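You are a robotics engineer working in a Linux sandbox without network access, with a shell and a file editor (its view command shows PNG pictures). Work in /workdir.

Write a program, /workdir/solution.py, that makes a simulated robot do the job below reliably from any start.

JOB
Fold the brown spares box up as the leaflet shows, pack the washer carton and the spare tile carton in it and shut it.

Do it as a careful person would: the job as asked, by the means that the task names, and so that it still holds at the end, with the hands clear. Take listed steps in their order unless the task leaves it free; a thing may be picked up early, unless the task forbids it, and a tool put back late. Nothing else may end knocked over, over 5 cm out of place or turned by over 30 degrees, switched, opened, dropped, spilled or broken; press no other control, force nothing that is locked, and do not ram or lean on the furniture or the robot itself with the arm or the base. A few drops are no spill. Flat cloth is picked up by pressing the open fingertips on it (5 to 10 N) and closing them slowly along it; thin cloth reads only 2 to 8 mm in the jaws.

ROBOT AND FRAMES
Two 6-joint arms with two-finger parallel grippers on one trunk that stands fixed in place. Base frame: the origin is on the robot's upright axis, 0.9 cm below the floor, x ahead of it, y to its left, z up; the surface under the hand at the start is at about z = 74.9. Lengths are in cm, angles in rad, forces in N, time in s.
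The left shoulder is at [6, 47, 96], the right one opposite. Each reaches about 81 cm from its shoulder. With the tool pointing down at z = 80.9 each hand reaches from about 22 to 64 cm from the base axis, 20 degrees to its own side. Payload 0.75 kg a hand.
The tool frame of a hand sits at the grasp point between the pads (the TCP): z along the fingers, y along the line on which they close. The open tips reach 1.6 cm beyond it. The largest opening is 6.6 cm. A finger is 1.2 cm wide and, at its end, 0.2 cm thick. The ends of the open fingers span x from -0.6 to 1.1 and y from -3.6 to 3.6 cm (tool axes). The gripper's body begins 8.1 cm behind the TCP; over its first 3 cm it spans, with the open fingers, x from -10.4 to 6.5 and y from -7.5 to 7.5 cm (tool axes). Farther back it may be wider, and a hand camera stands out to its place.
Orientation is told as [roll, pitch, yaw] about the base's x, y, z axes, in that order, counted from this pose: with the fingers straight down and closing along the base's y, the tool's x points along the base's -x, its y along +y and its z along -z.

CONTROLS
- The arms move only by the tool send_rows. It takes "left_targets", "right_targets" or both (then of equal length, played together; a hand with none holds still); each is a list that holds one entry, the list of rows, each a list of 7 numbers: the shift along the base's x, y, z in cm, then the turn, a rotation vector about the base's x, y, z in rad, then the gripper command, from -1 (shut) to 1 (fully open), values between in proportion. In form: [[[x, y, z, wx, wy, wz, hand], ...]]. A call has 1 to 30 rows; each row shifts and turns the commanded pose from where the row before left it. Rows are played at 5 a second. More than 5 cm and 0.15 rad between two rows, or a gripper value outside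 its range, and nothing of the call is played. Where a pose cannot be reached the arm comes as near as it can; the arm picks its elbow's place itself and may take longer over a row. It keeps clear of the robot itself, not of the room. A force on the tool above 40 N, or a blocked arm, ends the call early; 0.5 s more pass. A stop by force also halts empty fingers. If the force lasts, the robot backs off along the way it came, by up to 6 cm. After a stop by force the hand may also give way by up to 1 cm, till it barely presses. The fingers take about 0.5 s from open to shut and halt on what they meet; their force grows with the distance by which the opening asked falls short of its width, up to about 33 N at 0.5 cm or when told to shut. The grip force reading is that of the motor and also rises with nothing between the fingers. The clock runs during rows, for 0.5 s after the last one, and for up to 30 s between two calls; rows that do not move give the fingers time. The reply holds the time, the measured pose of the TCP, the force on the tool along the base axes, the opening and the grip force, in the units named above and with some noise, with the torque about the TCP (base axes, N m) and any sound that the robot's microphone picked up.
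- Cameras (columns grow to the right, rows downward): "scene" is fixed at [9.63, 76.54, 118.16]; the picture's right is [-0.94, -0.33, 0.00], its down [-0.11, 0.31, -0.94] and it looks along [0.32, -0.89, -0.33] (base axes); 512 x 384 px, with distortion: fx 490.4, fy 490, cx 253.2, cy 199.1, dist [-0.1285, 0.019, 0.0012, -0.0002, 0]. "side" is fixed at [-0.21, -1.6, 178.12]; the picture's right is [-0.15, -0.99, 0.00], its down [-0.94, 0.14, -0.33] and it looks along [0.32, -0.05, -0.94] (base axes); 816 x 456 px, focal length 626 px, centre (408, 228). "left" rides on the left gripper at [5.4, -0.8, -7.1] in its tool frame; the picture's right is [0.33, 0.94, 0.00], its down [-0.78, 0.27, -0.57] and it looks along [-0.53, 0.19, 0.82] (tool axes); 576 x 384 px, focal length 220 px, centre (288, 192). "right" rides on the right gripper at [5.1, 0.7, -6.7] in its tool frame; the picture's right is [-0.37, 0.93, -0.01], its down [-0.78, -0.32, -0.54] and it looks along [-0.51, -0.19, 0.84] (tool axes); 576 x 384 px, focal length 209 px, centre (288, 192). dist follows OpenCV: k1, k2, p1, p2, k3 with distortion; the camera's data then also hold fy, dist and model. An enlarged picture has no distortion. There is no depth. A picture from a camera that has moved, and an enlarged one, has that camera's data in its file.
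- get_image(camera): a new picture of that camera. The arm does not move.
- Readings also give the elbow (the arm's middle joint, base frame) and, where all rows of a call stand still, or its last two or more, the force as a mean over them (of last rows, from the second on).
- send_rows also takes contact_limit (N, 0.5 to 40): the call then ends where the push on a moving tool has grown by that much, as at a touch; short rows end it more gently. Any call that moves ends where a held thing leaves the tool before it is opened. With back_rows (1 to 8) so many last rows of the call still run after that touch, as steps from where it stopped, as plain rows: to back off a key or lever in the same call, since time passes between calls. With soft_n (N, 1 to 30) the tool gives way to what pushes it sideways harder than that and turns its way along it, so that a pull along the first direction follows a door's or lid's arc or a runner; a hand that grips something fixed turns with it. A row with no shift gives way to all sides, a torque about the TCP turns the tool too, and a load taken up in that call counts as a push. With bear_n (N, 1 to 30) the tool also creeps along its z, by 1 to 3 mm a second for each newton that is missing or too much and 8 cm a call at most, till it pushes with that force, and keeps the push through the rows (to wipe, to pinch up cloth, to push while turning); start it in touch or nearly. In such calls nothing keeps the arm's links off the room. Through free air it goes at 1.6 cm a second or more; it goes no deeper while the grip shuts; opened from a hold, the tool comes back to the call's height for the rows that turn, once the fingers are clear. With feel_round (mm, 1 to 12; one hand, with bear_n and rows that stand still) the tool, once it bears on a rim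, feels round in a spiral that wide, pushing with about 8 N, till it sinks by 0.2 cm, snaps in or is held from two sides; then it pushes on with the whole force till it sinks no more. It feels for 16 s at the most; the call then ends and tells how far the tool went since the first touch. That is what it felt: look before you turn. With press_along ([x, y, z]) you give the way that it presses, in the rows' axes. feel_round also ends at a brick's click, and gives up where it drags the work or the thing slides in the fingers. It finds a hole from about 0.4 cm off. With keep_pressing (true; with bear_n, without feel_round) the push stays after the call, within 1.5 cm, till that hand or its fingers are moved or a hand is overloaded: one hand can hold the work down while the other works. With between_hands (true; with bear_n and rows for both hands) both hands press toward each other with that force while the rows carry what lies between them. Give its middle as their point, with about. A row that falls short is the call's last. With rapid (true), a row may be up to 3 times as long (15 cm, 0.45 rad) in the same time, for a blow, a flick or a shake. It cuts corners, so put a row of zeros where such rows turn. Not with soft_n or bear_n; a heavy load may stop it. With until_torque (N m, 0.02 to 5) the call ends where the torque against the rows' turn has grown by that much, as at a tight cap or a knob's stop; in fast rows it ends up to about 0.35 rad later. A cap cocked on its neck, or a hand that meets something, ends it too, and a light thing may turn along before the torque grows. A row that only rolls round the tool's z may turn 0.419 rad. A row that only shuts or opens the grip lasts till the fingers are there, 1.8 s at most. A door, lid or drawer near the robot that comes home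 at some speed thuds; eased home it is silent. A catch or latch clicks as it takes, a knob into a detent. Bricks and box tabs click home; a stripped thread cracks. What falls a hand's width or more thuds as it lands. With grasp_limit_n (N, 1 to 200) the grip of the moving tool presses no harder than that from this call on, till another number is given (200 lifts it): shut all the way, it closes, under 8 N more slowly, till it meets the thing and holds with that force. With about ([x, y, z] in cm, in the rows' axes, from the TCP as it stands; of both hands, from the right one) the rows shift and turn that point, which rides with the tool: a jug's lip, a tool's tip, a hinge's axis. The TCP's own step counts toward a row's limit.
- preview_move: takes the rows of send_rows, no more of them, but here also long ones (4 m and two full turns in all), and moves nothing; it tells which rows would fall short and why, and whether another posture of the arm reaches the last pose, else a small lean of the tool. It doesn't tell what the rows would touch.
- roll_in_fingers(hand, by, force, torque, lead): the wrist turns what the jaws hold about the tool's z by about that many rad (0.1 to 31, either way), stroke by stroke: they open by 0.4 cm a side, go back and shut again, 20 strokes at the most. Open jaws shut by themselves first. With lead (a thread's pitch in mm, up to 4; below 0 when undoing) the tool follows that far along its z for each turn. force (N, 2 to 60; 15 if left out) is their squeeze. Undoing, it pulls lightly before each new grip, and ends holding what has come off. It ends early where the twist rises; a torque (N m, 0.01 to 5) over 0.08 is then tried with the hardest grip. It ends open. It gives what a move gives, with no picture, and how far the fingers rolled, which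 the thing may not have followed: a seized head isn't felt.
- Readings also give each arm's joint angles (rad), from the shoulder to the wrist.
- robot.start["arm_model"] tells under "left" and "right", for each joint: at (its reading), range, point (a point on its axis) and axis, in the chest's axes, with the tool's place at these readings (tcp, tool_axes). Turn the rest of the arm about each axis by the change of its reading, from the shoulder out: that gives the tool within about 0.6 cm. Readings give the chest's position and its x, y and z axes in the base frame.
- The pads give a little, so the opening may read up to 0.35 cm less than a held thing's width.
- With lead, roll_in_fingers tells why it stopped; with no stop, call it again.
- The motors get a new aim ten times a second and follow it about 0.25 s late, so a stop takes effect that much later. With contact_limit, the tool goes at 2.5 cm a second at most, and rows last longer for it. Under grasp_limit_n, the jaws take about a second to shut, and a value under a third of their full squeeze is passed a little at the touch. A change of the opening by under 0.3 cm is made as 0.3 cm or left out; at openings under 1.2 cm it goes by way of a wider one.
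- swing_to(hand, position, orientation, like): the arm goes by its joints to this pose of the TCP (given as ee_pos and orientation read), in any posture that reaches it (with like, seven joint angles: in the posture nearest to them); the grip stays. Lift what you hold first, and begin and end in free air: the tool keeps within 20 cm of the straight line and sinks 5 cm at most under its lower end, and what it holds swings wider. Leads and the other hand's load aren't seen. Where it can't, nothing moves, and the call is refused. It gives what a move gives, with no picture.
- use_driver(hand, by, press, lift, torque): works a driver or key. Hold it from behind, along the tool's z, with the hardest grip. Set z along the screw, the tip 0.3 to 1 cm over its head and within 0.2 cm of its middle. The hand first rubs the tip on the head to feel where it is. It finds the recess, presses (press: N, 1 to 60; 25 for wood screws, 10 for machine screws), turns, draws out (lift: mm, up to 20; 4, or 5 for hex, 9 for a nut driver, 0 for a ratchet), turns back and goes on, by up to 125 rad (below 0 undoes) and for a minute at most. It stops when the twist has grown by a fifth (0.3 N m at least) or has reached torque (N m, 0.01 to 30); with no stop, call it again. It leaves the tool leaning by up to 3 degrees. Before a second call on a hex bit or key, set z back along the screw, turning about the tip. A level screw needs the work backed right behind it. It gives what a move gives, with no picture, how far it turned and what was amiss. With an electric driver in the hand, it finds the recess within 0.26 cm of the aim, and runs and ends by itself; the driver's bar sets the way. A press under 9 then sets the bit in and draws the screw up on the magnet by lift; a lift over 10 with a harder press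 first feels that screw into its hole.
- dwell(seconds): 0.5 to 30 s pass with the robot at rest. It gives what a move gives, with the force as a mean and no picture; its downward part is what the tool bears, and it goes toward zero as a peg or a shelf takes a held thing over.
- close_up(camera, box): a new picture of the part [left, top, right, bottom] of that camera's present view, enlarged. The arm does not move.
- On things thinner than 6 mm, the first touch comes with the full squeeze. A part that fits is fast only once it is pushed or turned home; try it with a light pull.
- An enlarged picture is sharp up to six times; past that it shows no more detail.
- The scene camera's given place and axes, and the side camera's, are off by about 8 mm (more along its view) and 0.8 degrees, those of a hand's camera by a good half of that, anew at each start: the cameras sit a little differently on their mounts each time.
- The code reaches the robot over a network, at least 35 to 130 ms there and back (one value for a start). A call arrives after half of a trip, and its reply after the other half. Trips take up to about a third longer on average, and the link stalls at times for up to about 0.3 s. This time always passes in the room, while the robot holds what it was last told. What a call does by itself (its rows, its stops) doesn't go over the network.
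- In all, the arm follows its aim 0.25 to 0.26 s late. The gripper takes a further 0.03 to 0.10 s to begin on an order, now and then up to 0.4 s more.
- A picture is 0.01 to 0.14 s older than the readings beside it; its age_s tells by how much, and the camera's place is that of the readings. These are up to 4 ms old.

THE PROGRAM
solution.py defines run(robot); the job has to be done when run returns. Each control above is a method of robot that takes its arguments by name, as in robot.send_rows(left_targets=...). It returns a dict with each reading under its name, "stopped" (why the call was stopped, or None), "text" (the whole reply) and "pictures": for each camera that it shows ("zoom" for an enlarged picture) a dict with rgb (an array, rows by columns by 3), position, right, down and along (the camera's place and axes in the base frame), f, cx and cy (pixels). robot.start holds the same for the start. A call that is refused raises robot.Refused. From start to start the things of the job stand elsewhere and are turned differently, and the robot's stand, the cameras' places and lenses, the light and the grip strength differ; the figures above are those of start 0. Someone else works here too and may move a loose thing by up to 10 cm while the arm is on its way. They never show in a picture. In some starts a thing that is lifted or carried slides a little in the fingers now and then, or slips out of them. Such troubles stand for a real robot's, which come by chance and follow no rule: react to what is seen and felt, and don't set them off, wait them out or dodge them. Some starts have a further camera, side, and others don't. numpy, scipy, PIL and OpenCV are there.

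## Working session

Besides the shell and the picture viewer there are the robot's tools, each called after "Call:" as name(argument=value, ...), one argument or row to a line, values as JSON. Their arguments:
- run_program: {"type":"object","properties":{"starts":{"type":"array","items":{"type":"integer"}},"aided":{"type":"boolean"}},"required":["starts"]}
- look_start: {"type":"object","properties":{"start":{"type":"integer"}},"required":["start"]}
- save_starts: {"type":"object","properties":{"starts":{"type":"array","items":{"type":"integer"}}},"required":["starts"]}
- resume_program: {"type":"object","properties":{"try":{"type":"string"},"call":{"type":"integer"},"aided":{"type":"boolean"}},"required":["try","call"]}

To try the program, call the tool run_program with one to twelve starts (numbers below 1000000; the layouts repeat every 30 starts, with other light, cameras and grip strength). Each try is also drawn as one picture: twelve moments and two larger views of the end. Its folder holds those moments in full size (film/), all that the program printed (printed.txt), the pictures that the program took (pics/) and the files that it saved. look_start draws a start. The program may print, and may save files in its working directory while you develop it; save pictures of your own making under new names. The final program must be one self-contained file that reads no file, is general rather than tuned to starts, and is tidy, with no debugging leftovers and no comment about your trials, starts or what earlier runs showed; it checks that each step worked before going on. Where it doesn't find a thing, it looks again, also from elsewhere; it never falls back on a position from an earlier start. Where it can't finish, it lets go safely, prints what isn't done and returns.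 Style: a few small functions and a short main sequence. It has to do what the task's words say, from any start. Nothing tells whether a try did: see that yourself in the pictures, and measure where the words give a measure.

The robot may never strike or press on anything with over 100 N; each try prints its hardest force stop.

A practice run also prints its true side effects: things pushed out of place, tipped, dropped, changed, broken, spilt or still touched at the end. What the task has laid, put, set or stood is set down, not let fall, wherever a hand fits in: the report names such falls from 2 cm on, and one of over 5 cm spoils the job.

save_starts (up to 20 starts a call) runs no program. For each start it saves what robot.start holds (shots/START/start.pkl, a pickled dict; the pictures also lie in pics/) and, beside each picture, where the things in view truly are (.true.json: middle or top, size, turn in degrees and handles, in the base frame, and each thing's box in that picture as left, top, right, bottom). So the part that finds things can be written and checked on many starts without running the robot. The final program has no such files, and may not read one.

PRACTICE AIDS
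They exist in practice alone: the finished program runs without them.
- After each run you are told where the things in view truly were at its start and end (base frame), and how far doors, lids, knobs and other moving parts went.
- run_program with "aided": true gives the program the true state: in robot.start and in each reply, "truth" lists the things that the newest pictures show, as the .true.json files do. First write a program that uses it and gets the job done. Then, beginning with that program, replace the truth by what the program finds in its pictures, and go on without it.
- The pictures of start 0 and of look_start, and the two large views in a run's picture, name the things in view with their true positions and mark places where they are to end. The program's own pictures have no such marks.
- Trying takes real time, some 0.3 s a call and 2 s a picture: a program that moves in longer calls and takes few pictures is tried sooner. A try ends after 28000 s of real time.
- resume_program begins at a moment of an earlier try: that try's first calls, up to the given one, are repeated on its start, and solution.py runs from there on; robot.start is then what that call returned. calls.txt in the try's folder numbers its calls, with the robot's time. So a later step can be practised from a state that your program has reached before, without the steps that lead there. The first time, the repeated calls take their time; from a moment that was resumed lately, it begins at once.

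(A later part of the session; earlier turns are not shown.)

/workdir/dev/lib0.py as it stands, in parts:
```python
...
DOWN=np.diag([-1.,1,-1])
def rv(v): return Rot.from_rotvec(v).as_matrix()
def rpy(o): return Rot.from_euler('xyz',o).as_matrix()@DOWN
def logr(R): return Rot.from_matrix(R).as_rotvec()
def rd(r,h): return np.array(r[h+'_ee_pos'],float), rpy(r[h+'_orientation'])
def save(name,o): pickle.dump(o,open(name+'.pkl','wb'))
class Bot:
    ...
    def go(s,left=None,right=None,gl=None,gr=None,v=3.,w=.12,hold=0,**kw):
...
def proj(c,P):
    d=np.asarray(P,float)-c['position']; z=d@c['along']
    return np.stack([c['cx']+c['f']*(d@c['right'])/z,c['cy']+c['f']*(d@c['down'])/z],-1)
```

Call:
run_program(
  starts=[3],
  aided=true,
)

```text
start 3: the program ran to its end; ended at 20 s after 25 calls; force stops 0; side effects: none; picture: runs/005_start3/film.png
truly, at the start (base frame, cm): brown spares box middle [41.7, -19.6, 73.9], turned -98.0 degrees; washer carton middle [48.4, 2.2, 74.8], turned 52.0 degrees; brown spares box inside top [41.9, -19.6, 74.1], turned -98.0 degrees; spare tile carton middle [35.8, 9.3, 74.7], turned -49.0 degrees; leaflet middle [53.9, -62.7, 87.0], turned -100.0 degrees; plunger tube middle [39.9, -44.0, 78.2], turned -80.0 degrees; valve housing middle [31.5, -48.1, 77.1], turned -79.0 degrees; ring weight middle [37.0, -57.7, 74.4], turned -110.0 degrees; brown spares box right back ear middle [49.1, -30.7, 73.9], turned to 0.0 degrees (shut 90.0, open 0.0); brown spares box right lid wing middle [57.9, -30.9, 73.9], turned to 0.0 degrees (shut 90.0, open 0.0); brown spares box right side middle [40.3, -29.4, 73.9], turned to -0.0 degrees (shut 90.0, open 0.0); brown spares box left front ear middle [34.0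, -8.5, 73.9], turned to -0.0 degrees (shut 90.0, open 0.0); brown spares box left side middle [43.1, -9.8, 73.9], turned to -0.0 degrees (shut 90.0, open 0.0); brown spares box back wall middle [50.5, -20.9, 73.9], turned to -0.0 degrees (shut 90.0, open 0.0); brown spares box lid middle [58.9, -22.1, 73.9], turned to -0.0 degrees (shut 90.0, open 0.0); brown spares box right front ear middle [31.2, -28.1, 73.9], turned to -0.0 degrees (shut 90.0, open 0.0)
truly, at the end (base frame, cm): brown spares box middle [41.7, -19.6, 73.9], turned -98.0 degrees; washer carton middle [48.4, 2.2, 74.8], turned 52.0 degrees; brown spares box inside top [41.9, -19.6, 74.1], turned -98.0 degrees; spare tile carton middle [35.8, 9.3, 74.7], turned -49.0 degrees; leaflet middle [53.9, -62.7, 87.0], turned -100.0 degrees; plunger tube middle [39.9, -44.0, 78.2], turned -80.0 degrees; valve housing middle [31.5, -48.1, 77.1], turned -79.0 degrees; ring weight middle [37.0, -57.7, 74.4], turned -110.0 degrees; brown spares box right back ear middle [49.1, -30.7, 73.9], turned to 0.0 degrees (shut 90.0, open 0.0); brown spares box right lid wing middle [57.9, -30.9, 73.9], turned to 0.0 degrees (shut 90.0, open 0.0); brown spares box left front ear middle [34.0, -8.5, 73.9], turned to -0.0 degrees (shut 90.0, open 0.0); brown spares box right side middle [40.3, -29.4, 73.9], turned to -0.0 degrees (shut 90.0, open 0.0); brown spares box left side middle [43.1, -9.8, 73.9], turned to -0.0 degrees (shut 90.0, open 0.0); brown spares box back wall middle [50.5, -20.9, 73.9], turned to -0.0 degrees (shut 90.0, open 0.0); brown spares box lid middle [58.9, -22.1, 73.9], turned to -0.0 degrees (shut 90.0, open 0.0); brown spares box right front ear middle [31.2, -28.1, 73.9], turned to -0.0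 degrees (shut 90.0, open 0.0)
truly, parts that move: brown spares box right back ear turns from 90 (shut) to 0 (open) degrees: 0 at the start, 0 to 0 on the way, 0 at the end; brown spares box right lid wing turns from 90 (shut) to 0 (open) degrees: 0 at the start, 0 to 0 on the way, 0 at the end; brown spares box right side turns from 90 (shut) to 0 (open) degrees: -0 at the start, -0 to -0 on the way, -0 at the end; brown spares box left front ear turns from 90 (shut) to 0 (open) degrees: -0 at the start, -0 to -0 on the way, -0 at the end; brown spares box left side turns from 90 (shut) to 0 (open) degrees: -0 at the start, -0 to -0 on the way, -0 at the end; brown spares box back wall turns from 90 (shut) to 0 (open) degrees: -0 at the start, -0 to -0 on the way, -0 at the end; brown spares box lid turns from 90 (shut) to 0 (open) degrees: -0 at the start, -0 to -0 on the way, -0 at the end; brown spares box right front ear turns from 90 (shut) to 0 (open) degrees: -0 at the start, -0 to -0 on the way, -0 at the end
 left t 2.3 p [33.31 11.76 98.8 ] err [ 0.07 -0.09 -0.02] [-0.003 -0.004  0.   ] F [2.1, -2.0, 0.7] q [0.911, 0.323, 0.0, 1.375, 0.002, 1.461, 0.908] open 6.6
 right t 2.3 p [ 49.72 -46.84  97.87] err [-0.1  0.   0. ] [0.    0.003 0.   ] F [-1.8, -0.1, -1.2] q [0.003, 0.305, 0.0, 1.433, 0.0, 1.431, 0.002] open 6.6
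 left t 3.2 p [33.31 11.76 98.8 ] err [ 0.07 -0.09 -0.02] [-0.003 -0.004  0.   ] F [1.5, -2.2, 0.7] q [0.911, 0.323, 0.0, 1.375, 0.002, 1.461, 0.908] open 6.6
 right t 3.2 p [ 49.72 -46.84  97.87] err [-0.1  0.   0. ] [0.    0.003 0.   ] F [-3.4, 0.5, -0.8] q [0.003, 0.305, 0.0, 1.433, 0.0, 1.431, 0.002] open 6.6
 left t 4.0 p [33.31 11.76 98.8 ] err [ 0.07 -0.09 -0.02] [-0.003 -0.004  0.   ] F [1.7, -1.0, 0.4] q [0.911, 0.323, 0.0, 1.375, 0.002, 1.461, 0.908] open 6.6
 right t 4.0 p [ 49.72 -46.84  97.87] err [-0.1  0.   0. ] [0.    0.003 0.   ] F [-3.1, -0.3, -0.8] q [0.003, 0.305, 0.0, 1.433, 0.0, 1.431, 0.002] open 6.6
 left t 7.7 p [34.71 10.01 98.07] err [-0.29  0.01  0.07] [ 0.004  0.027 -0.003] F [-3.3, 3.8, -1.5] q [0.902, 0.408, 0.0, 1.267, 0.019, 1.487, -0.34] open 6.6
 left t 10.1 p [34.81 10.02 98.04] err [-0.19  0.02  0.04] [ 0.     0.027 -0.003] F [-1.5, 2.4, -0.3] q [0.901, 0.408, 0.0, 1.267, 0.021, 1.484, -0.344] open 0.0
 left t 14.7 p [35.2  10.02 97.74] err [ 0.2   0.02 -0.26] [ 0.01  -0.006  0.001] F [1.8, -1.4, 0.5] q [0.906, 0.408, 0.0, 1.278, -0.009, 1.459, 1.241] open 0.0
 left t 19.3 p [35.11 10.19 98.05] err [0.11 0.19 0.05] [ 0.037  0.    -0.   ] F [-2.0, 3.2, -0.8] q [0.913, 0.419, 0.0, 1.253, -0.023, 1.499, 2.817] open 6.6
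time: 19.3
left_ee_pos: [35.11, 10.19, 98.05]
left_orientation: [-0.012, -0.035, 1.904]
left_ft_force: [-2.0, 3.2, -0.8]
left_mean force: [-2.19, 3.47, -0.76]
left_torque: [-0.02, 0.01, -0.02]
left_opening: 6.6
left_gripper_force: 0.1
left_joint angles: [0.913, 0.419, 0.0, 1.253, -0.023, 1.499, 2.817]
left_elbow: [16.8, 33.09, 121.0]
right_ee_pos: [49.72, -46.84, 97.87]
right_orientation: [0.0, 0.026, 0.0]
right_ft_force: [-1.0, -0.3, -1.1]
right_mean force: [-2.08, 0.08, -0.5]
right_torque: [0.02, -0.04, 0.01]
right_opening: 6.6
right_gripper_force: 0.1
right_joint angles: [0.003, 0.305, 0.0, 1.433, 0.0, 1.431, 0.002]
right_elbow: [20.69, -46.9, 122.8]
left joints allow a turn about the tool's z of: [5.76, -0.175]
chest position: [0.0, -0.01, 96.01]
chest axes: [[1.0, 0.0, 0.0], [0.0, 1.0, 0.0], [0.0, 0.0, 1.0]]
16
```

```bash
cd /workdir; cat > dev/t1.py <<'E'
exec(open('dev/lib0.py').read())
out=pickle.load(open('runs/005_start3/fing.pkl','rb'))
im=np.vstack([np.hstack([o[0]['rgb'] for o in out[:3]]),np.hstack([o[1]['rgb'] for o in out[:3]])])
im=(255*(im/255.)**.6).astype(np.uint8)
Image.fromarray(im).save('v/a.png')
zs,tr=pickle.load(open('runs/005_start3/zs.pkl','rb'))
B=tr[0]; Rb=rv([0,0,np.radians(B['yaw'])])
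s=30; xs=np.arange(-14*s,14*s)/s; ys=np.arange(29*s,-18*s,-1)/s
X,Y=np.meshgrid(xs,ys); P=np.stack([X,Y,0*X+.15],-1)@Rb.T+B['centre']
acc=np.zeros(X.shape+(3,)); best=np.zeros(X.shape)
for z in zs:
    u=proj(z,P).astype(np.float32); h,w=z['rgb'].shape[:2]
    wt=np.minimum(np.minimum(u[...,0],w-u[...,0]),np.minimum(u[...,1],h-u[...,1]))
    a=cv2.remap(z['rgb'],u[...,0]-.5,u[...,1]-.5,cv2.INTER_LINEAR); m=wt>best; acc[m]=a[m]; best[m]=wt[m]
Image.fromarray(acc.astype(np.uint8)).save('v/rect.png')
E
python3 dev/t1.py
```

```text
(no output)
```

View /workdir/v/a.png

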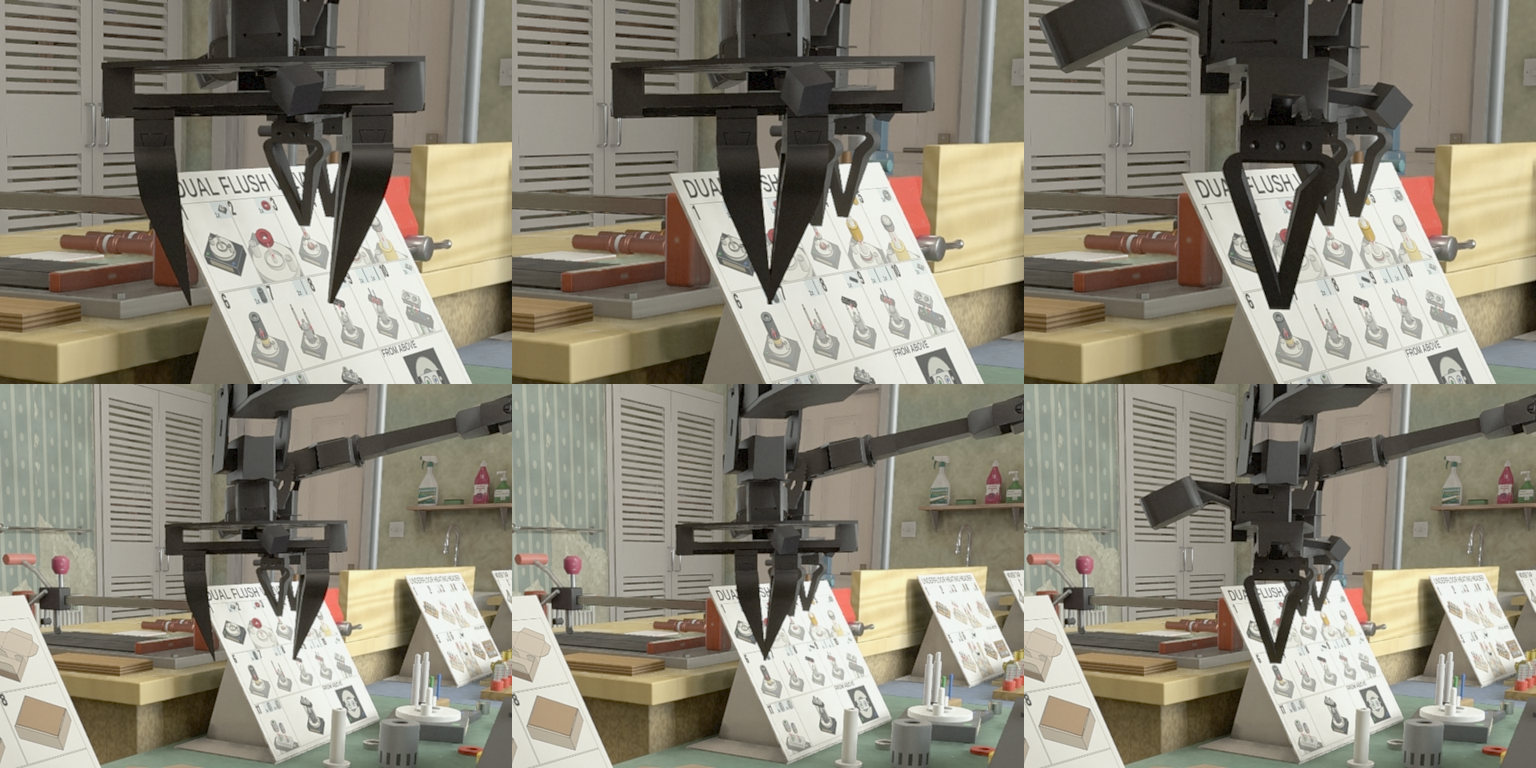

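View /workdir/v/rect.png

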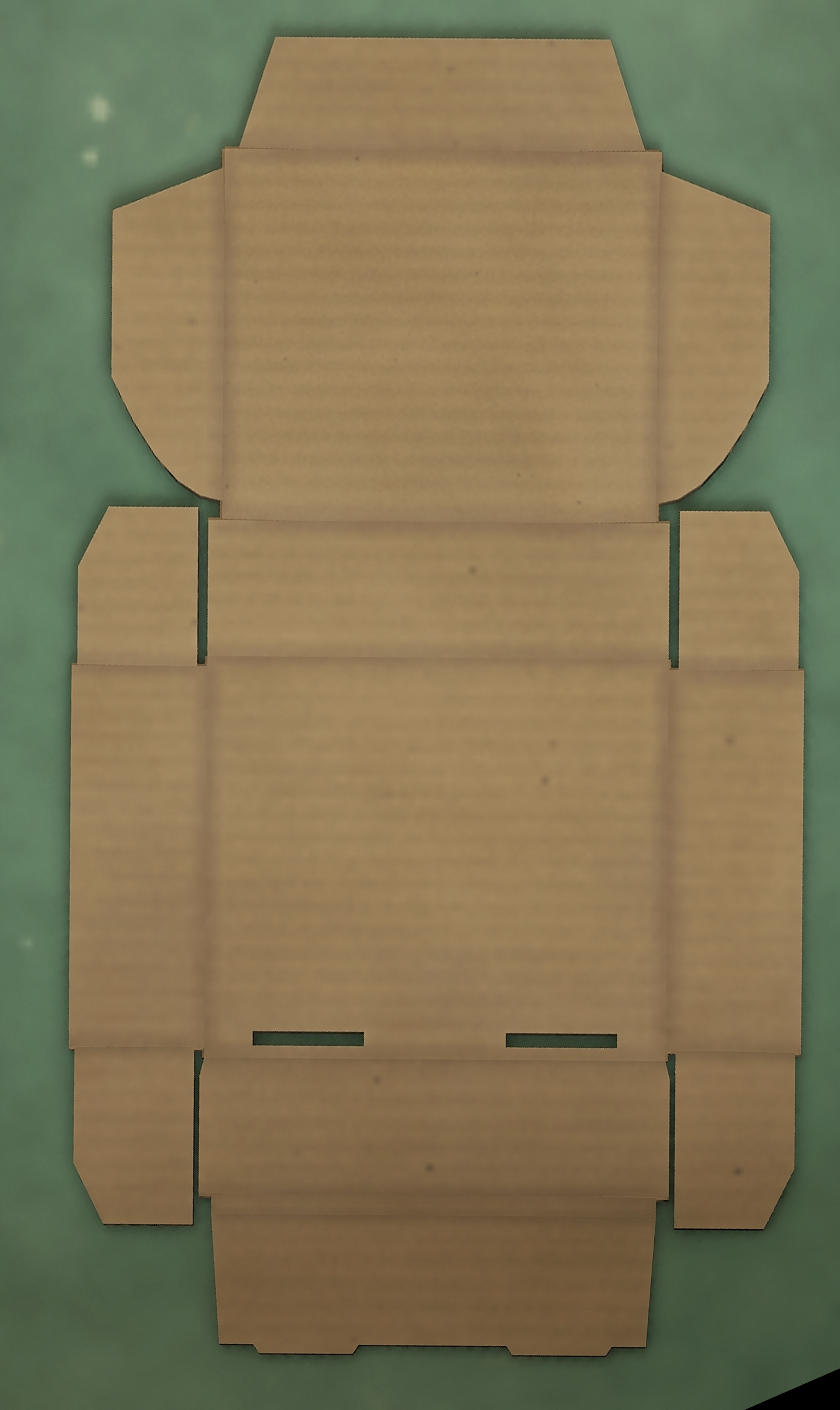

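```bash
cd /workdir; cat > dev/e2.py <<'E'
def run(robot):
    b=Bot(robot); S=robot.start
    tr={t['name']:t for t in S['truth']}; B=tr['brown spares box']; c=np.array(B['centre'])
    park={'left':(np.array([30,30,100.]),DOWN),'right':(np.array([30,-45,100.]),DOWN)}
    out=[]
    for h,sg in(('left',1),('right',-1)):
        b.go(**park)
        for d,o in [((5,0,22),(0,0,0)),((5,0,14),(0,0,0)),((0,0,6),(0,0,0)),((0,5*sg,10),(-.5*sg,0,0)),((0,8*sg,10),(-.9*sg,0,0)),((0,0,12),(0,0,-1.2*sg)),((0,0,12),(0,0,1.2*sg)),((-2,0,12),(0,-.5,0)),((4,0,12),(0,.4,0)),((5,0,14),(0,0,0)),((5,3*sg,12),(0,0,-2.8*sg)),((5,3*sg,12),(.3*sg,0,-1.5*sg))]:
            r=b.go(**{h:(c+d,rpy(o))},hold=2)
            g=robot.get_image(camera=h)
            out.append((h,b.cmd[h],dict(r),g['pictures'][h]))
    save('views',(out,S['truth'],S['arm_model']))
    print({k:v for k,v in g.items() if k not in('pictures','truth')})
E
cat dev/lib0.py dev/e2.py > solution.py
```

```text
(no output)
```

Call:
run_program(
  starts=[4,17],
  aided=true,
)

```text
start 4: the program ran to its end; ended at 80 s after 50 calls; force stops 0; side effects: none; picture: runs/006_start4/film.png
truly, at the start (base frame, cm): brown spares box middle [36.4, -12.4, 74.1], turned -93.0 degrees; washer carton middle [49.7, 8.1, 75.0], turned 31.0 degrees; brown spares box inside top [36.6, -12.4, 74.2], turned -93.0 degrees; spare tile carton middle [54.1, 17.4, 74.9], turned -121.0 degrees; brown spares box front wall middle [27.5, -12.0, 74.1], turned to -0.0 degrees (shut 90.0, open 0.0); brown spares box wall top middle [24.9, -11.8, 74.1], turned to -0.0 degrees (shut 90.0, open 0.0); brown spares box right side middle [35.9, -22.3, 74.1], turned to -0.0 degrees (shut 90.0, open 0.0); brown spares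 box right front ear middle [26.7, -21.8, 74.1], turned to -0.0 degrees (shut 90.0, open 0.0); brown spares box inner wall middle [22.3, -11.7, 74.1], turned to -0.0 degrees (shut 90.0, open 0.0); brown spares box left side middle [36.9, -2.5, 74.1], turned to -0.0 degrees (shut 90.0, open 0.0); brown spares box back wall middle [45.3, -12.9, 74.1], turned to -0.0 degrees (shut 90.0, open 0.0); brown spares box left front ear middle [27.7, -2.1, 74.1], turned to -0.0 degrees (shut 90.0, open 0.0); brown spares box right back ear middle [44.7, -22.8, 74.1], turned to 0.0 degrees (shut 90.0, open 0.0); brown spares box left back ear middle [45.8, -3.0, 74.1], turned to 0.0 degrees (shut 90.0, open 0.0); brown spares box lid middle [53.7, -13.3, 74.1], turned to -0.0 degrees (shut 90.0, open 0.0); brown spares box right lid wing middle [53.5, -22.2, 74.1], turned to 0.0 degrees (shut 90.0, open 0.0)
truly, at the end (base frame, cm): brown spares box middle [36.4, -12.4, 74.1], turned -93.0 degrees; washer carton middle [49.7, 8.1, 75.0], turned 31.0 degrees; brown spares box inside top [36.6, -12.4, 74.2], turned -93.0 degrees; spare tile carton middle [54.1, 17.4, 74.9], turned -121.0 degrees; brown spares box back wall middle [45.3, -12.9, 74.1], turned to -0.0 degrees (shut 90.0, open 0.0); brown spares box right back ear middle [44.7, -22.8, 74.1], turned to 0.0 degrees (shut 90.0, open 0.0); brown spares box right side middle [35.9, -22.3, 74.1], turned to -0.0 degrees (shut 90.0, open 0.0); brown spares box lid middle [53.7, -13.3, 74.1], turned to -0.0 degrees (shut 90.0, open 0.0); brown spares box left back ear middle [45.8, -3.0, 74.1], turned to 0.0 degrees (shut 90.0, open 0.0); brown spares box right lid wing middle [53.5, -22.2, 74.1], turned to 0.0 degrees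 (shut 90.0, open 0.0); brown spares box left side middle [36.9, -2.5, 74.1], turned to -0.0 degrees (shut 90.0, open 0.0); brown spares box front wall middle [27.5, -12.0, 74.1], turned to -0.0 degrees (shut 90.0, open 0.0); brown spares box right front ear middle [26.7, -21.8, 74.1], turned to -0.0 degrees (shut 90.0, open 0.0); brown spares box left lid wing middle [54.4, -4.5, 74.1], turned to 0.0 degrees (shut 90.0, open 0.0); brown spares box wall top middle [24.9, -11.8, 74.1], turned to -0.0 degrees (shut 90.0, open 0.0); brown spares box left front ear middle [27.7, -2.1, 74.1], turned to -0.0 degrees (shut 90.0, open 0.0)
truly, parts that move: brown spares box front wall turns from 90 (shut) to 0 (open) degrees: -0 at the start, -0 to -0 on the way, -0 at the end; brown spares box wall top turns from 90 (shut) to 0 (open) degrees: -0 at the start, -0 to -0 on the way, -0 at the end; brown spares box right side turns from 90 (shut) to 0 (open) degrees: -0 at the start, -0 to -0 on the way, -0 at the end; brown spares box right front ear turns from 90 (shut) to 0 (open) degrees: -0 at the start, -0 to -0 on the way, -0 at the end; brown spares box inner wall turns from 90 (shut) to 0 (open) degrees: -0 at the start, -0 to -0 on the way, -0 at the end; brown spares box left side turns from 90 (shut) to 0 (open) degrees: -0 at the start, -0 to -0 on the way, -0 at the end; brown spares box back wall turns from 90 (shut) to 0 (open) degrees: -0 at the start, -0 to -0 on the way, -0 at the end; brown spares box left front ear turns from 90 (shut) to 0 (open) degrees: -0 at the start, -0 to -0 on the way, -0 at the end
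{'stopped': None, 'text': 'taken', 'taken': ''}

start 17: the program ran to its end; ended at 80 s after 50 calls; force stops 0; side effects: none; picture: runs/006_start17/film.png
truly, at the start (base frame, cm): brown spares box middle [36.7, -11.8, 74.0], turned -93.0 degrees; washer carton middle [33.0, 19.5, 74.9], turned 7.0 degrees; brown spares box inside top [36.9, -11.8, 74.2], turned -93.0 degrees; spare tile carton middle [48.4, 7.5, 74.8], turned 31.0 degrees; brown spares box left side middle [37.2, -1.9, 74.0], turned to -0.0 degrees (shut 90.0, open 0.0); brown spares box left back ear middle [46.1, -2.3, 74.0], turned to 0.0 degrees (shut 90.0, open 0.0); brown spares box left front ear middle [28.0, -1.4, 74.0], turned to -0.0 degrees (shut 90.0, open 0.0); brown spares box front wall middle [27.8, -11.3, 74.0], turned to -0.0 degrees (shut 90.0, open 0.0); leaflet middle [67.5, 24.0, 87.1], turned -84.0 degrees; brown spares box wall top middle [25.2, -11.2, 74.0], turned to -0.0 degrees (shut 90.0, open 0.0); brown spares box right front ear middle [27.1, -21.2, 74.0], turned to -0.0 degrees (shut 90.0, open 0.0); brown spares box right side middle [36.2, -21.7, 74.0], turned to -0.0 degrees (shut 90.0, open 0.0); brown spares box left lid wing middle [54.7, -3.7, 74.0], turned to 0.0 degrees (shut 90.0, open 0.0); brown spares box inner wall middle [22.7, -11.1, 74.0], turned to -0.0 degrees (shut 90.0, open 0.0); brown spares box back wall middle [45.6, -12.2, 74.0], turned to -0.0 degrees (shut 90.0, open 0.0); brown spares box right back ear middle [45.1, -22.1, 74.0], turned to 0.0 degrees (shut 90.0, open 0.0)
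truly, at the end (base frame, cm): brown spares box middle [36.7, -11.8, 74.0], turned -93.0 degrees; washer carton middle [33.0, 19.5, 74.9], turned 7.0 degrees; brown spares box inside top [36.9, -11.8, 74.2], turned -93.0 degrees; spare tile carton middle [48.4, 7.5, 74.8], turned 31.0 degrees; brown spares box back wall middle [45.6, -12.2, 74.0], turned to -0.0 degrees (shut 90.0, open 0.0); brown spares box right back ear middle [45.1, -22.1, 74.0], turned to 0.0 degrees (shut 90.0, open 0.0); brown spares box right side middle [36.2, -21.7, 74.0], turned to -0.0 degrees (shut 90.0, open 0.0); brown spares box lid middle [54.0, -12.6, 74.0], turned to -0.0 degrees (shut 90.0, open 0.0); brown spares box left back ear middle [46.1, -2.3, 74.0], turned to 0.0 degrees (shut 90.0, open 0.0); brown spares box left side middle [37.2, -1.9, 74.0], turned to -0.0 degrees (shut 90.0, open 0.0); brown spares box front wall middle [27.8, -11.3, 74.0], turned to -0.0 degrees (shut 90.0, open 0.0); brown spares box right lid wing middle [53.9, -21.5, 74.0], turned to 0.0 degrees (shut 90.0, open 0.0); brown spares box right front ear middle [27.1, -21.2, 74.0], turned to -0.0 degrees (shut 90.0, open 0.0); brown spares box wall top middle [25.2, -11.2, 74.0], turned to -0.0 degrees (shut 90.0, open 0.0); brown spares box left lid wing middle [54.7, -3.7, 74.0], turned to 0.0 degrees (shut 90.0, open 0.0); brown spares box left front ear middle [28.0, -1.4, 74.0], turned to -0.0 degrees (shut 90.0, open 0.0)
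truly, parts that move: brown spares box left side turns from 90 (shut) to 0 (open) degrees: -0 at the start, -0 to -0 on the way, -0 at the end; brown spares box left back ear turns from 90 (shut) to 0 (open) degrees: 0 at the start, 0 to 0 on the way, 0 at the end; brown spares box left front ear turns from 90 (shut) to 0 (open) degrees: -0 at the start, -0 to -0 on the way, -0 at the end; brown spares box front wall turns from 90 (shut) to 0 (open) degrees: -0 at the start, -0 to -0 on the way, -0 at the end; brown spares box wall top turns from 90 (shut) to 0 (open) degrees: -0 at the start, -0 to -0 on the way, -0 at the end; brown spares box right front ear turns from 90 (shut) to 0 (open) degrees: -0 at the start, -0 to -0 on the way, -0 at the end; brown spares box right side turns from 90 (shut) to 0 (open) degrees: -0 at the start, -0 to -0 on the way, -0 at the end; brown spares box left lid wing turns from 90 (shut) to 0 (open) degrees: 0 at the start, 0 to 0 on the way, 0 at the end
{'stopped': None, 'text': 'taken', 'taken': ''}
```

```bash
cd /workdir; ls runs; python3 -c "
import pickle,glob,numpy as np
from PIL import Image
o=pickle.load(open(sorted(glob.glob('runs/*start4/views.pkl'))[-1],'rb'))[0]
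im=np.vstack([np.hstack([o[r*4+c][3]['rgb'] for c in range(4)]) for r in range(3)])
Image.fromarray(im).resize((1536,768)).save('v/a.png')"
```

```text
003_start5
005_start3
006_start17
006_start4
```

View /workdir/v/a.png

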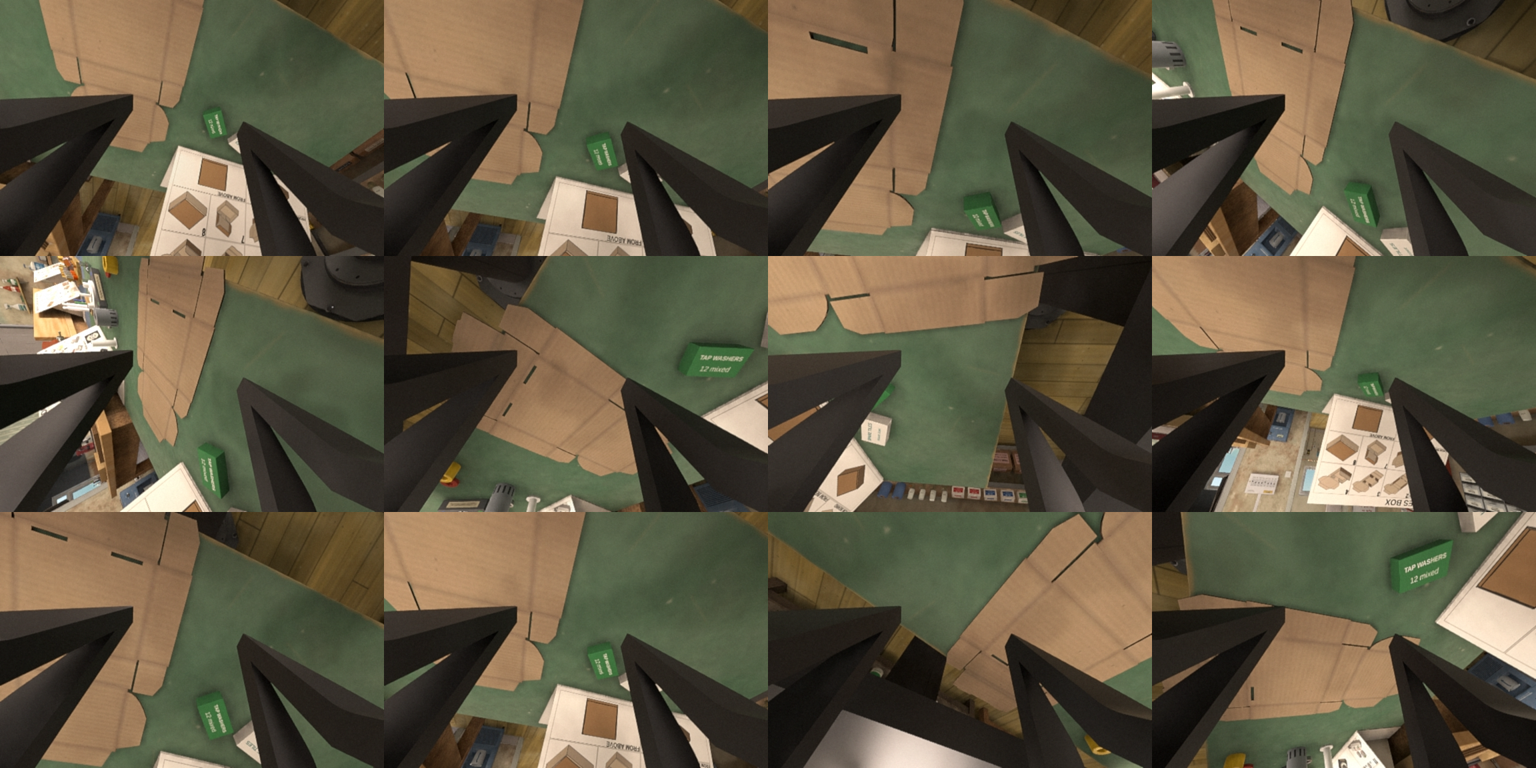

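```bash
cd /workdir; cat > dev/flatfit.py <<'E'
from scipy import ndimage as ndi
from scipy.optimize import least_squares
HALF=[(5.57,27.2),(6.71,23.5),(7.27,23.5),(7.27,22.85),(10.9,21.45),(10.9,15.98),(9.85,13.87),(8.75,12.48),(7.95,11.97),(7.27,11.85),(7.27,11.15),(7.65,11.15),(7.65,6.35),(7.97,6.35),(7.97,11.6),(10.94,11.6),(11.95,9.6),(11.95,6.35),(12.15,6.35),(12.15,-6.35),(11.95,-6.35),(11.95,-10.13),(10.95,-12.15),(7.97,-12.15),(7.97,-6.35),(7.65,-6.35),(7.65,-6.65),(7.8,-7.2),(7.8,-11.17),(7.4,-11.17),(7.4,-11.84),(7.08,-16.12),(5.95,-16.12),(5.78,-16.42),(2.62,-16.42),(2.45,-16.12)]
OUT=np.array(HALF+[(-x,y) for x,y in HALF[::-1]])[::-1]   # ccw
SLOTS=[np.array([(s*4.2-1.84,-6.23),(s*4.2-1.84,-5.75),(s*4.2+1.84,-5.75),(s*4.2+1.84,-6.23)]) for s in(1,-1)]
def samples(polys,step=.4):
    P=[];N=[]
    for p in polys:
        for a,b in zip(p,np.roll(p,-1,0)):
            L=np.linalg.norm(b-a); n=int(L/step); t=(b-a)/L
            for k in range(n if L>.75 else 0): P.append(a+(b-a)*(k+.5)/n); N.append([t[1],-t[0]])
    return np.c_[P,np.zeros(len(P))],np.c_[N,np.zeros(len(N))]
EP,EN=samples([OUT]+SLOTS)
def camR(c): return Rot.from_matrix(np.array([c['right'],c['down'],c['along']]).T).as_matrix()
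def pj(c,R,t,P):
    d=(P-t)@R; return d[...,:2]/np.maximum(d[...,2:],.1)*c['f']+[c['cx'],c['cy']]
def fit_flat(c,R,t,ranges=(30,20,12,8,5,3,2,2),dbg=None):
    """R,t camera pose in box frame"""
    im=cv2.GaussianBlur(c['rgb'].astype(np.float32),(0,0),.7); H,W=im.shape[:2]
    R0,t0=R,t
    for rg in ranges:
        P=EP.copy(); P[:,2]=np.where(((t-P)*EN).sum(1)>0,-.15,.15)
        u=pj(c,R,t,P); T=np.cross([0,0,1],EN); tt=pj(c,R,t,P+.05*T)-u; tt/=np.linalg.norm(tt,axis=1)[:,None]+1e-9
        n=np.c_[tt[:,1],-tt[:,0]]; n*=np.sign(((pj(c,R,t,P+.05*EN)-u)*n).sum(1))[:,None]
        s=np.arange(-rg-3,rg+3.01,.5); g=u[:,None]+n[:,None]*s[None,:,None]-.5
        v=cv2.remap(im,g[...,0].astype(np.float32),g[...,1].astype(np.float32),cv2.INTER_LINEAR,borderValue=(0,0,0))
        ch=(v[...,0]-v[...,1])/(v[...,0]+v[...,1]+10)
        ok=(ch[:,:-12]>.05)&(ch[:,12:]<-.04)
        f=v[...,0]-.7*v[...,1]; gr=(f[:,4:-8]-f[:,8:-4])*ok
        k=gr.argmax(1); i=np.arange(len(k)); good=gr[i,k]>5
        ff=f[i[:,None],k[:,None]+np.arange(13)]; d=np.maximum(-np.diff(ff,axis=1),0)**2
        off=s[k]+.25+.5*(d*np.arange(12)).sum(1)/(d.sum(1)+1e-9)
        m=u+n*off[:,None]
        def res(x):
            R2=rv(x[:3])@R0; t2=t0+x[3:]
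            return np.r_[((pj(c,R2,t2,P[good])-m[good])*n[good]).sum(1),x[:3]*rg,x[3:]*rg*(.5 if rg>8 else .05)]
        o=least_squares(res,np.r_[logr(R@R0.T),t-t0],loss='cauchy',f_scale=rg/5)
        R=rv(o.x[:3])@R0; t=t0+o.x[3:]
    if dbg is not None:
        a=c['rgb'].copy()
        for p,gd in zip(pj(c,R,t,P),good): cv2.circle(a,(int(p[0]),int(p[1])),1,(0,255,255) if gd else (255,0,0),-1)
        dbg.append(a)
    return R,t,good.sum(),np.median(np.abs(o.fun[:-6]))
E
cat > dev/t2.py <<'E'
exec(open('dev/lib0.py').read()); exec(open('dev/flatfit.py').read())
np.set_printoptions(suppress=True,precision=2,linewidth=200)
PIV={'back wall':(0,6.65),'front wall':(0,-6.65),'inner wall':(0,-11.84),'left back ear':(-9.97,6.33),'left front ear':(-9.97,-6.33),'left lid wing':(-7.23,17.33),'left side':(-7.65,0),'lid':(0,11.15),'lid flap':(0,23.5),'right back ear':(9.97,6.33),'right front ear':(9.97,-6.33),'right lid wing':(7.23,17.33),'right side':(7.65,0),'wall top':(0,-11.16)}
def truepose(tr):
    A=[(0,0)];B=[tr[0]['centre'][:2]]
    for t in tr:
        n=t['name'][17:]
        if n in PIV: A.append(PIV[n]);B.append(t['pivot'][:2])
    A=np.array(A)@[1,1j];B=np.array(B)@[1,1j]; a=np.angle(((B-B.mean())*np.conj(A-A.mean())).sum()); c=B.mean()-A.mean()*np.exp(1j*a)
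    return np.array([c.real,c.imag,tr[0]['centre'][2]]),rv([0,0,a])
allr={}
for run in('006_start4','006_start17'):
    out,tr,am=pickle.load(open(f'runs/{run}/views.pkl','rb')); pb,Rb=truepose(tr); dbg=[]; rec=[]
    for h,cmd,r,c in out:
        p,Rt=rd(r,h); Rc=camR(c); tc=c['position']
        R,t,n,e=fit_flat(c,Rb.T@Rc,Rb.T@(tc-pb),dbg=dbg)
        Rw=Rb@R; tw=Rb@t+pb; dR=Rw@Rc.T; ptrue=tw+dR@(p-tc)
        print(h,n,round(e,2),'true-read',ptrue-p,np.degrees(logr(dR)),'tool',Rt.T@(ptrue-p),np.degrees(Rt.T@logr(dR)),'read-cmd',p-cmd[0],np.degrees(logr(Rt@cmd[1].T)))
        rec.append((h,r['%s_joint angles'%h],p,Rt,ptrue,dR@Rt,n,e))
    allr[run]=(rec,am)
    Image.fromarray(np.vstack([np.hstack(dbg[r*4:r*4+4]) for r in range(6)])).resize((1536,1536)).save(f'v/{run}.png')
save('dev/calib',allr)
E
python3 dev/t2.py
```

```text
left 154 0.07 true-read [ 0.28  0.03 -1.02] [ 1.21 -1.55 -1.05] tool [-0.28  0.04  1.02] [-1.21 -1.54  1.05] read-cmd [-3.19 12.76  1.14] [-0.11  0.11 -0.11]
left 112 0.08 true-read [ 0.37  0.16 -0.98] [ 1.23 -1.67 -1.85] tool [-0.38  0.15  0.98] [-1.25 -1.7   1.81] read-cmd [-3.45 13.03 -0.17] [ 0.92  0.69 -0.12]
left 139 0.11 true-read [ 0.37  0.22 -0.96] [ 1.15 -1.55 -2.42] tool [-0.38  0.21  0.96] [-1.18 -1.58  2.38] read-cmd [-3.66 13.24  0.08] [ 0.92  0.51 -0.12]
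left 170 0.09 true-read [-0.3   0.11 -1.  ] [ 1.42 -1.88 -2.64] tool [0.29 0.57 0.83] [-1.45 -0.43  3.2 ] read-cmd [-3.76 12.81  0.44] [0.46 0.69 0.17]
left 225 0.1 true-read [-0.27 -0.12 -1.4 ] [ 1.47 -1.56 -2.86] tool [0.26 1.03 0.97] [-1.48  1.26  3.  ] read-cmd [-3.74 12.65  0.89] [-0.12  0.4   0.29]
left 148 0.07 true-read [ 0.57 -0.36 -1.02] [ 1.53 -1.86 -2.21] tool [-0.56  0.43  1.  ] [-2.32  0.79  2.16] read-cmd [-3.48 13.    1.02] [0.24 1.57 0.35]
left 82 0.13 true-read [ 0.1  -0.   -2.07] [ 3.25 -3.9  -2.69] tool [ 0.03 -0.09  2.07] [ 2.54 -4.43  2.62] read-cmd [-3.34 13.    0.97] [ 1.45 -0.69  0.06]
left 133 0.08 true-read [ 0.54 -0.16 -0.48] [ 1.22 -1.45 -2.65] tool [-0.25 -0.17  0.67] [ 0.17 -1.5   2.89] read-cmd [-3.31 12.94  0.06] [0.96 0.46 0.4 ]
left 124 0.08 true-read [ 0.05  0.13 -1.3 ] [ 1.09 -1.64 -1.2 ] tool [-0.49  0.13  1.2 ] [-1.42 -1.65  0.76] read-cmd [-4.05 12.69  0.94] [ 0.17 -2.86  0.45]
left 113 0.07 true-read [ 0.38  0.11 -0.89] [ 1.32 -1.65 -1.95] tool [-0.35  0.09  0.9 ] [-1.25 -1.67  1.97] read-cmd [-3.72 12.93 -0.29] [ 0.63 -1.89  0.18]
left 86 0.08 true-read [-0.28 -0.55 -0.73] [ 1.73 -2.49 -2.1 ] tool [-0.4   0.46  0.73] [0.93 3.03 1.89] read-cmd [-4.28 12.63  1.11] [1.33 4.61 0.13]
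left 179 0.08 true-read [ 0.49 -0.59 -0.69] [ 1.7  -1.98 -2.32] tool [-0.6   0.26  0.8 ] [-2.02  0.92  2.69] read-cmd [-3.69 12.91  0.09] [-1.53  2.31 -0.54]
right 153 0.07 true-read [ 0.27 -0.29  0.26] [-1.92 -1.61 -0.16] tool [-0.27 -0.29 -0.26] [ 1.93 -1.61  0.18] read-cmd [-0.14 -0.36 -0.44] [-0.12  0.4   0.17]
right 135 0.08 true-read [ 0.25 -0.27  0.29] [-1.83 -1.44  0.3 ] tool [-0.25 -0.27 -0.29] [ 1.83 -1.43 -0.32] read-cmd [ 0.11 -0.14  0.21] [ 0.52 -0.23  0.12]
right 136 0.06 true-read [ 0.25 -0.22  0.32] [-1.55 -1.31  0.87] tool [-0.25 -0.22 -0.32] [ 1.55 -1.3  -0.89] read-cmd [ 0.14 -0.05  0.34] [ 0.52 -0.29  0.  ]
right 172 0.08 true-read [-0.24 -0.16 -0.05] [-1.27 -0.03  1.44] tool [ 0.24 -0.17 -0.03] [ 1.28  0.65 -1.27] read-cmd [-0.24  0.05 -0.28] [-0.23  0.52 -0.29]
right 196 0.06 true-read [-0.61  0.07 -0.16] [-0.6   0.6   1.98] tool [ 0.61 -0.09  0.15] [ 0.6   1.93 -0.75] read-cmd [-0.01  0.13  0.56] [ 0.51 -0.17 -0.57]
right 156 0.1 true-read [ 0.38 -0.    0.26] [-1.69 -1.    0.49] tool [-0.14 -0.34 -0.27] [ 1.56  1.21 -0.44] read-cmd [-0.16 -0.34 -0.07] [ 0.    1.72 -0.47]
right 86 0.1 true-read [ 0.16 -0.31  0.35] [-1.91 -1.44  0.59] tool [-0.36  0.03 -0.35] [-0.66 -2.31 -0.56] read-cmd [-0.26 -0.42 -0.32] [-1.58 -0.06  0.05]
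right 151 0.05 true-read [0.21 0.13 0.58] [-0.68 -1.88  1.  ] tool [-0.46  0.12 -0.41] [ 0.11 -1.89 -1.19] read-cmd [ 0.15 -0.2  -0.59] [-0.25  0.17 -0.37]
right 154 0.07 true-read [ 0.33 -0.32  0.13] [-2.4  -1.28  0.33] tool [-0.25 -0.32 -0.25] [ 2.32 -1.31  0.63] read-cmd [-0.36 -0.18 -0.07] [-0.26  0.06 -0.69]
right 132 0.08 true-read [ 0.29 -0.27  0.31] [-1.82 -1.44  0.35] tool [-0.29 -0.27 -0.31] [ 1.83 -1.44 -0.31] read-cmd [-0.09 -0.1  -0.88] [-0.4   0.97  0.18]
right 72 0.06 true-read [0.16 0.08 0.29] [-2.16 -0.48  0.49] tool [ 0.11 -0.11 -0.3 ] [-1.88  1.2  -0.39] read-cmd [-0.26  0.14 -0.84] [-1.88  2.38 -0.31]
right 119 0.08 true-read [0.3  0.23 0.43] [-1.38 -0.86  0.71] tool [-0.24 -0.39 -0.35] [ 0.96  1.1  -1.01] read-cmd [-0.03 -0.17 -0.75] [-0.64  2.34  0.04]
left 161 0.1 true-read [-0.07  0.22 -0.49] [-0.2   1.02  1.25] tool [0.07 0.22 0.49] [ 0.2   1.03 -1.24] read-cmd [-3.14 12.38  1.  ] [0.4 0.  0. ]
left 129 0.09 true-read [ 0.01  0.15 -0.49] [-0.24  0.93  1.41] tool [-0.01  0.14  0.49] [ 0.25  0.96 -1.39] read-cmd [-3.22 12.39 -0.15] [0.97 0.4  0.11]
left 128 0.12 true-read [-0.03  0.14 -0.42] [-0.03  0.88  1.61] tool [0.03 0.13 0.43] [ 0.04  0.91 -1.59] read-cmd [-3.3  12.44 -0.09] [ 1.09  0.17 -0.  ]
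left 189 0.12 true-read [-0.06 -0.01 -0.37] [-0.47  1.66  1.29] tool [0.06 0.17 0.33] [ 0.46  0.86 -1.92] read-cmd [-3.49 12.21  0.4 ] [0.51 0.29 0.51]
left 216 0.09 true-read [ 0.1  -0.16 -0.18] [-0.96  1.75  0.91] tool [-0.1   0.04  0.24] [ 0.95  0.39 -1.94] read-cmd [-3.41 12.01  0.99] [0.06 0.4  0.57]
left 156 0.07 true-read [ 0.06  0.42 -0.35] [0.35 1.19 1.43] tool [0.37 0.22 0.35] [ 0.99  0.73 -1.43] read-cmd [-3.33 12.24  0.96] [0.1  1.46 0.58]
left 103 0.1 true-read [ 0.26  0.12 -0.45] [-0.52  0.77  1.53] tool [-0.2  -0.2   0.45] [-0.58  0.77 -1.51] read-cmd [-3.33 12.32  1.  ] [ 1.74 -0.43  0.06]
left 146 0.09 true-read [ 0.4   0.3  -0.56] [-0.6   0.89  1.54] tool [-0.09  0.29  0.69] [-0.21  0.92 -1.62] read-cmd [-3.11 12.22  0.08] [1.06 0.06 0.46]
left 147 0.09 true-read [-0.24  0.17 -0.32] [0.43 0.99 1.2 ] tool [0.12 0.17 0.38] [-0.02  0.99 -1.27] read-cmd [-3.95 12.28  0.63] [ 0.55 -3.84  0.31]
left 134 0.09 true-read [ 0.04  0.15 -0.47] [-0.28  1.01  1.47] tool [-0.01  0.14  0.48] [ 0.2   1.03 -1.47] read-cmd [-3.78 12.27 -0.31] [ 0.68 -3.09 -0.15]
left 104 0.09 true-read [ 0.41  0.49 -0.68] [-0.17  0.88  1.26] tool [ 0.61 -0.29  0.64] [ 0.03 -0.95 -1.23] read-cmd [-4.13 12.06  0.98] [0.81 5.71 0.22]
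left 191 0.11 true-read [ 0.17  0.62 -0.58] [-0.23  1.03  1.7 ] tool [0.64 0.06 0.58] [ 0.96  0.28 -1.73] read-cmd [-3.66 12.29 -0.06] [-2.65  2.02 -1.02]
right 176 0.11 true-read [-0.01  0.61 -0.42] [ 0.98 -1.82  0.77] tool [0.01 0.61 0.42] [-0.97 -1.82 -0.78] read-cmd [-0.14 -0.48 -0.17] [-0.    0.4   0.11]
right 151 0.09 true-read [-0.03  0.56 -0.37] [ 0.99 -1.81  0.82] tool [0.03 0.56 0.38] [-0.99 -1.8  -0.83] read-cmd [ 0.08 -0.24  0.46] [ 0.57 -0.29  0.12]
right 157 0.07 true-read [-0.04  0.57 -0.35] [ 1.08 -1.69  0.87] tool [0.04 0.56 0.35] [-1.09 -1.68 -0.88] read-cmd [ 0.1  -0.07  0.5 ] [ 0.57 -0.4   0.  ]
right 188 0.09 true-read [ 0.09  0.27 -0.21] [-0.07 -2.16 -0.13] tool [-0.09  0.13  0.31] [ 0.06 -1.96 -0.92] read-cmd [-0.33  0.04 -0.19] [ 0.06  0.92 -0.29]
right 214 0.1 true-read [-0.17  0.06 -0.37] [-1.23 -1.38 -0.54] tool [ 0.17 -0.26  0.27] [ 1.22 -1.28 -0.77] read-cmd [-0.13  0.08  0.56] [ 0.57 -0.23 -0.4 ]
right 156 0.09 true-read [-0.34  0.46 -0.39] [ 1.13 -1.17  0.77] tool [-0.31  0.48  0.4 ] [ 0.67 -1.46 -0.81] read-cmd [-0.23 -0.35  0.04] [ 0.07  1.58 -0.47]
right 75 0.09 true-read [ 0.18  0.26 -0.45] [ 0.61 -1.85  0.97] tool [0.19 0.26 0.44] [-1.98 -0.11 -0.92] read-cmd [-0.17 -0.56 -0.09] [-1.66 -0.16  0.22]
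right 171 0.05 true-read [-0.29  0.76 -0.3 ] [ 0.89 -0.77  1.8 ] tool [0.4  0.75 0.12] [-1.65 -0.77 -1.15] read-cmd [ 0.03 -0.28 -0.44] [-0.15  0.12 -0.43]
right 181 0.1 true-read [-0.07  0.48 -0.56] [ 1.   -1.83  0.21] tool [-0.15  0.49  0.55] [-0.85 -1.83 -0.58] read-cmd [-0.59 -0.19 -0.09] [-0.26  0.17 -0.4 ]
right 142 0.09 true-read [-0.04  0.56 -0.39] [ 1.   -1.79  0.85] tool [0.03 0.56 0.38] [-0.99 -1.8  -0.85] read-cmd [-0.06 -0.31 -0.93] [-0.52  0.8   0.  ]
right 93 0.06 true-read [-0.25 -0.01 -0.41] [ 0.53 -0.85  0.76] tool [-0.22  0.08  0.42] [ 0.77  0.65 -0.75] read-cmd [-0.35  0.13 -0.63] [-2.03  2.32 -0.6 ]
right 177 0.11 true-read [-0.39  0.49 -0.38] [ 0.93 -0.83  1.27] tool [-0.46  0.51  0.25] [ 0.77 -1.27 -0.97] read-cmd [ 0.   -0.21 -0.57] [-0.45  2.45 -0.24]
```

```bash
cd /workdir; cat > dev/kin.py <<'E'
class Kin:
    def __init__(s,m,chest):
        k=[0,1,3,4,5,6]
        s.at=np.array(m['at'])[k]; s.rng=np.array(m['range'])[k]
        s.pt=np.array(m['point'])[k]+chest; a=np.array(m['axis'])[k]; s.ax=a/np.linalg.norm(a,axis=1)[:,None]
        s.p0=np.array(m['tcp'])+chest; s.R0=Rot.from_matrix(np.array(m['tool_axes']).T).as_matrix()
    def fk(s,q,full=False):
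        Rs=rv(s.ax*(q-s.at)[:,None]); R=np.eye(3); t=np.zeros(3); P=[];A=[]
        for i in range(6):
            P.append(R@s.pt[i]+t); A.append(R@s.ax[i])
            t=t+R@(s.pt[i]-Rs[i]@s.pt[i]); R=R@Rs[i]
        p=R@s.p0+t
        if full:
            P=np.array(P);A=np.array(A)
            return p,R@s.R0,np.vstack([np.cross(A,p-P).T,A.T]),P,A
        return p,R@s.R0
    def ik(s,p,R,q):
        q=np.array(q,float); W=np.array([1,1,1,20,20,20.])
        for i in range(40):
            p1,R1,J,_,_=s.fk(q,True); e=np.r_[p-p1,logr(R@R1.T)]*W
            if np.abs(e).max()<1e-3: break
            J=J*W[:,None]; d=np.linalg.solve(J.T@J+.3*np.eye(6),J.T@e)
            q=np.clip(q+d*min(1,.4/np.abs(d).max()),s.rng[:,0],s.rng[:,1])
        return q,np.abs(e).max()
def jq(r,h): return np.array(r[h+'_joint angles'])[[0,1,3,4,5,6]]
E
cat > dev/e3.py <<'E'
def run(robot):
    b=Bot(robot); S=robot.start; rng=np.random.default_rng(0); out=[(dict(b.cmd),{k:v for k,v in S.items() if k!='pictures'})]
    def pose(sg,d,o): return (np.array([33,17*sg,88.])+d, rv([0,0,-sg*1.1])@rpy([o[0],-.5+o[1],0])@rv([0,0,o[2]]))
    b.go(left=(np.array([30,25,100.]),DOWN),right=(np.array([30,-25,100.]),DOWN))
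    for i in range(14):
        d=rng.uniform(-1,1,3)*[5,3,2]; o=rng.uniform(-1,1,3)*[.6,.5,1.6]
        for k in range(5):
            if k: d=d+rng.normal(size=3)*(1. if k<3 else .25); o=o+rng.normal(size=3)*(.05 if k<3 else 0)
            r=b.go(left=pose(1,d,o),right=pose(-1,d,o),hold=0); out.append((dict(b.cmd),dict(r)))
            if k<2: r=b.go(left=pose(1,d,o),right=pose(-1,d,o),hold=3); out.append((dict(b.cmd),dict(r)))
    save('sys',out)
E
cat dev/lib0.py dev/e3.py > solution.py
```

```text
(no output)
```

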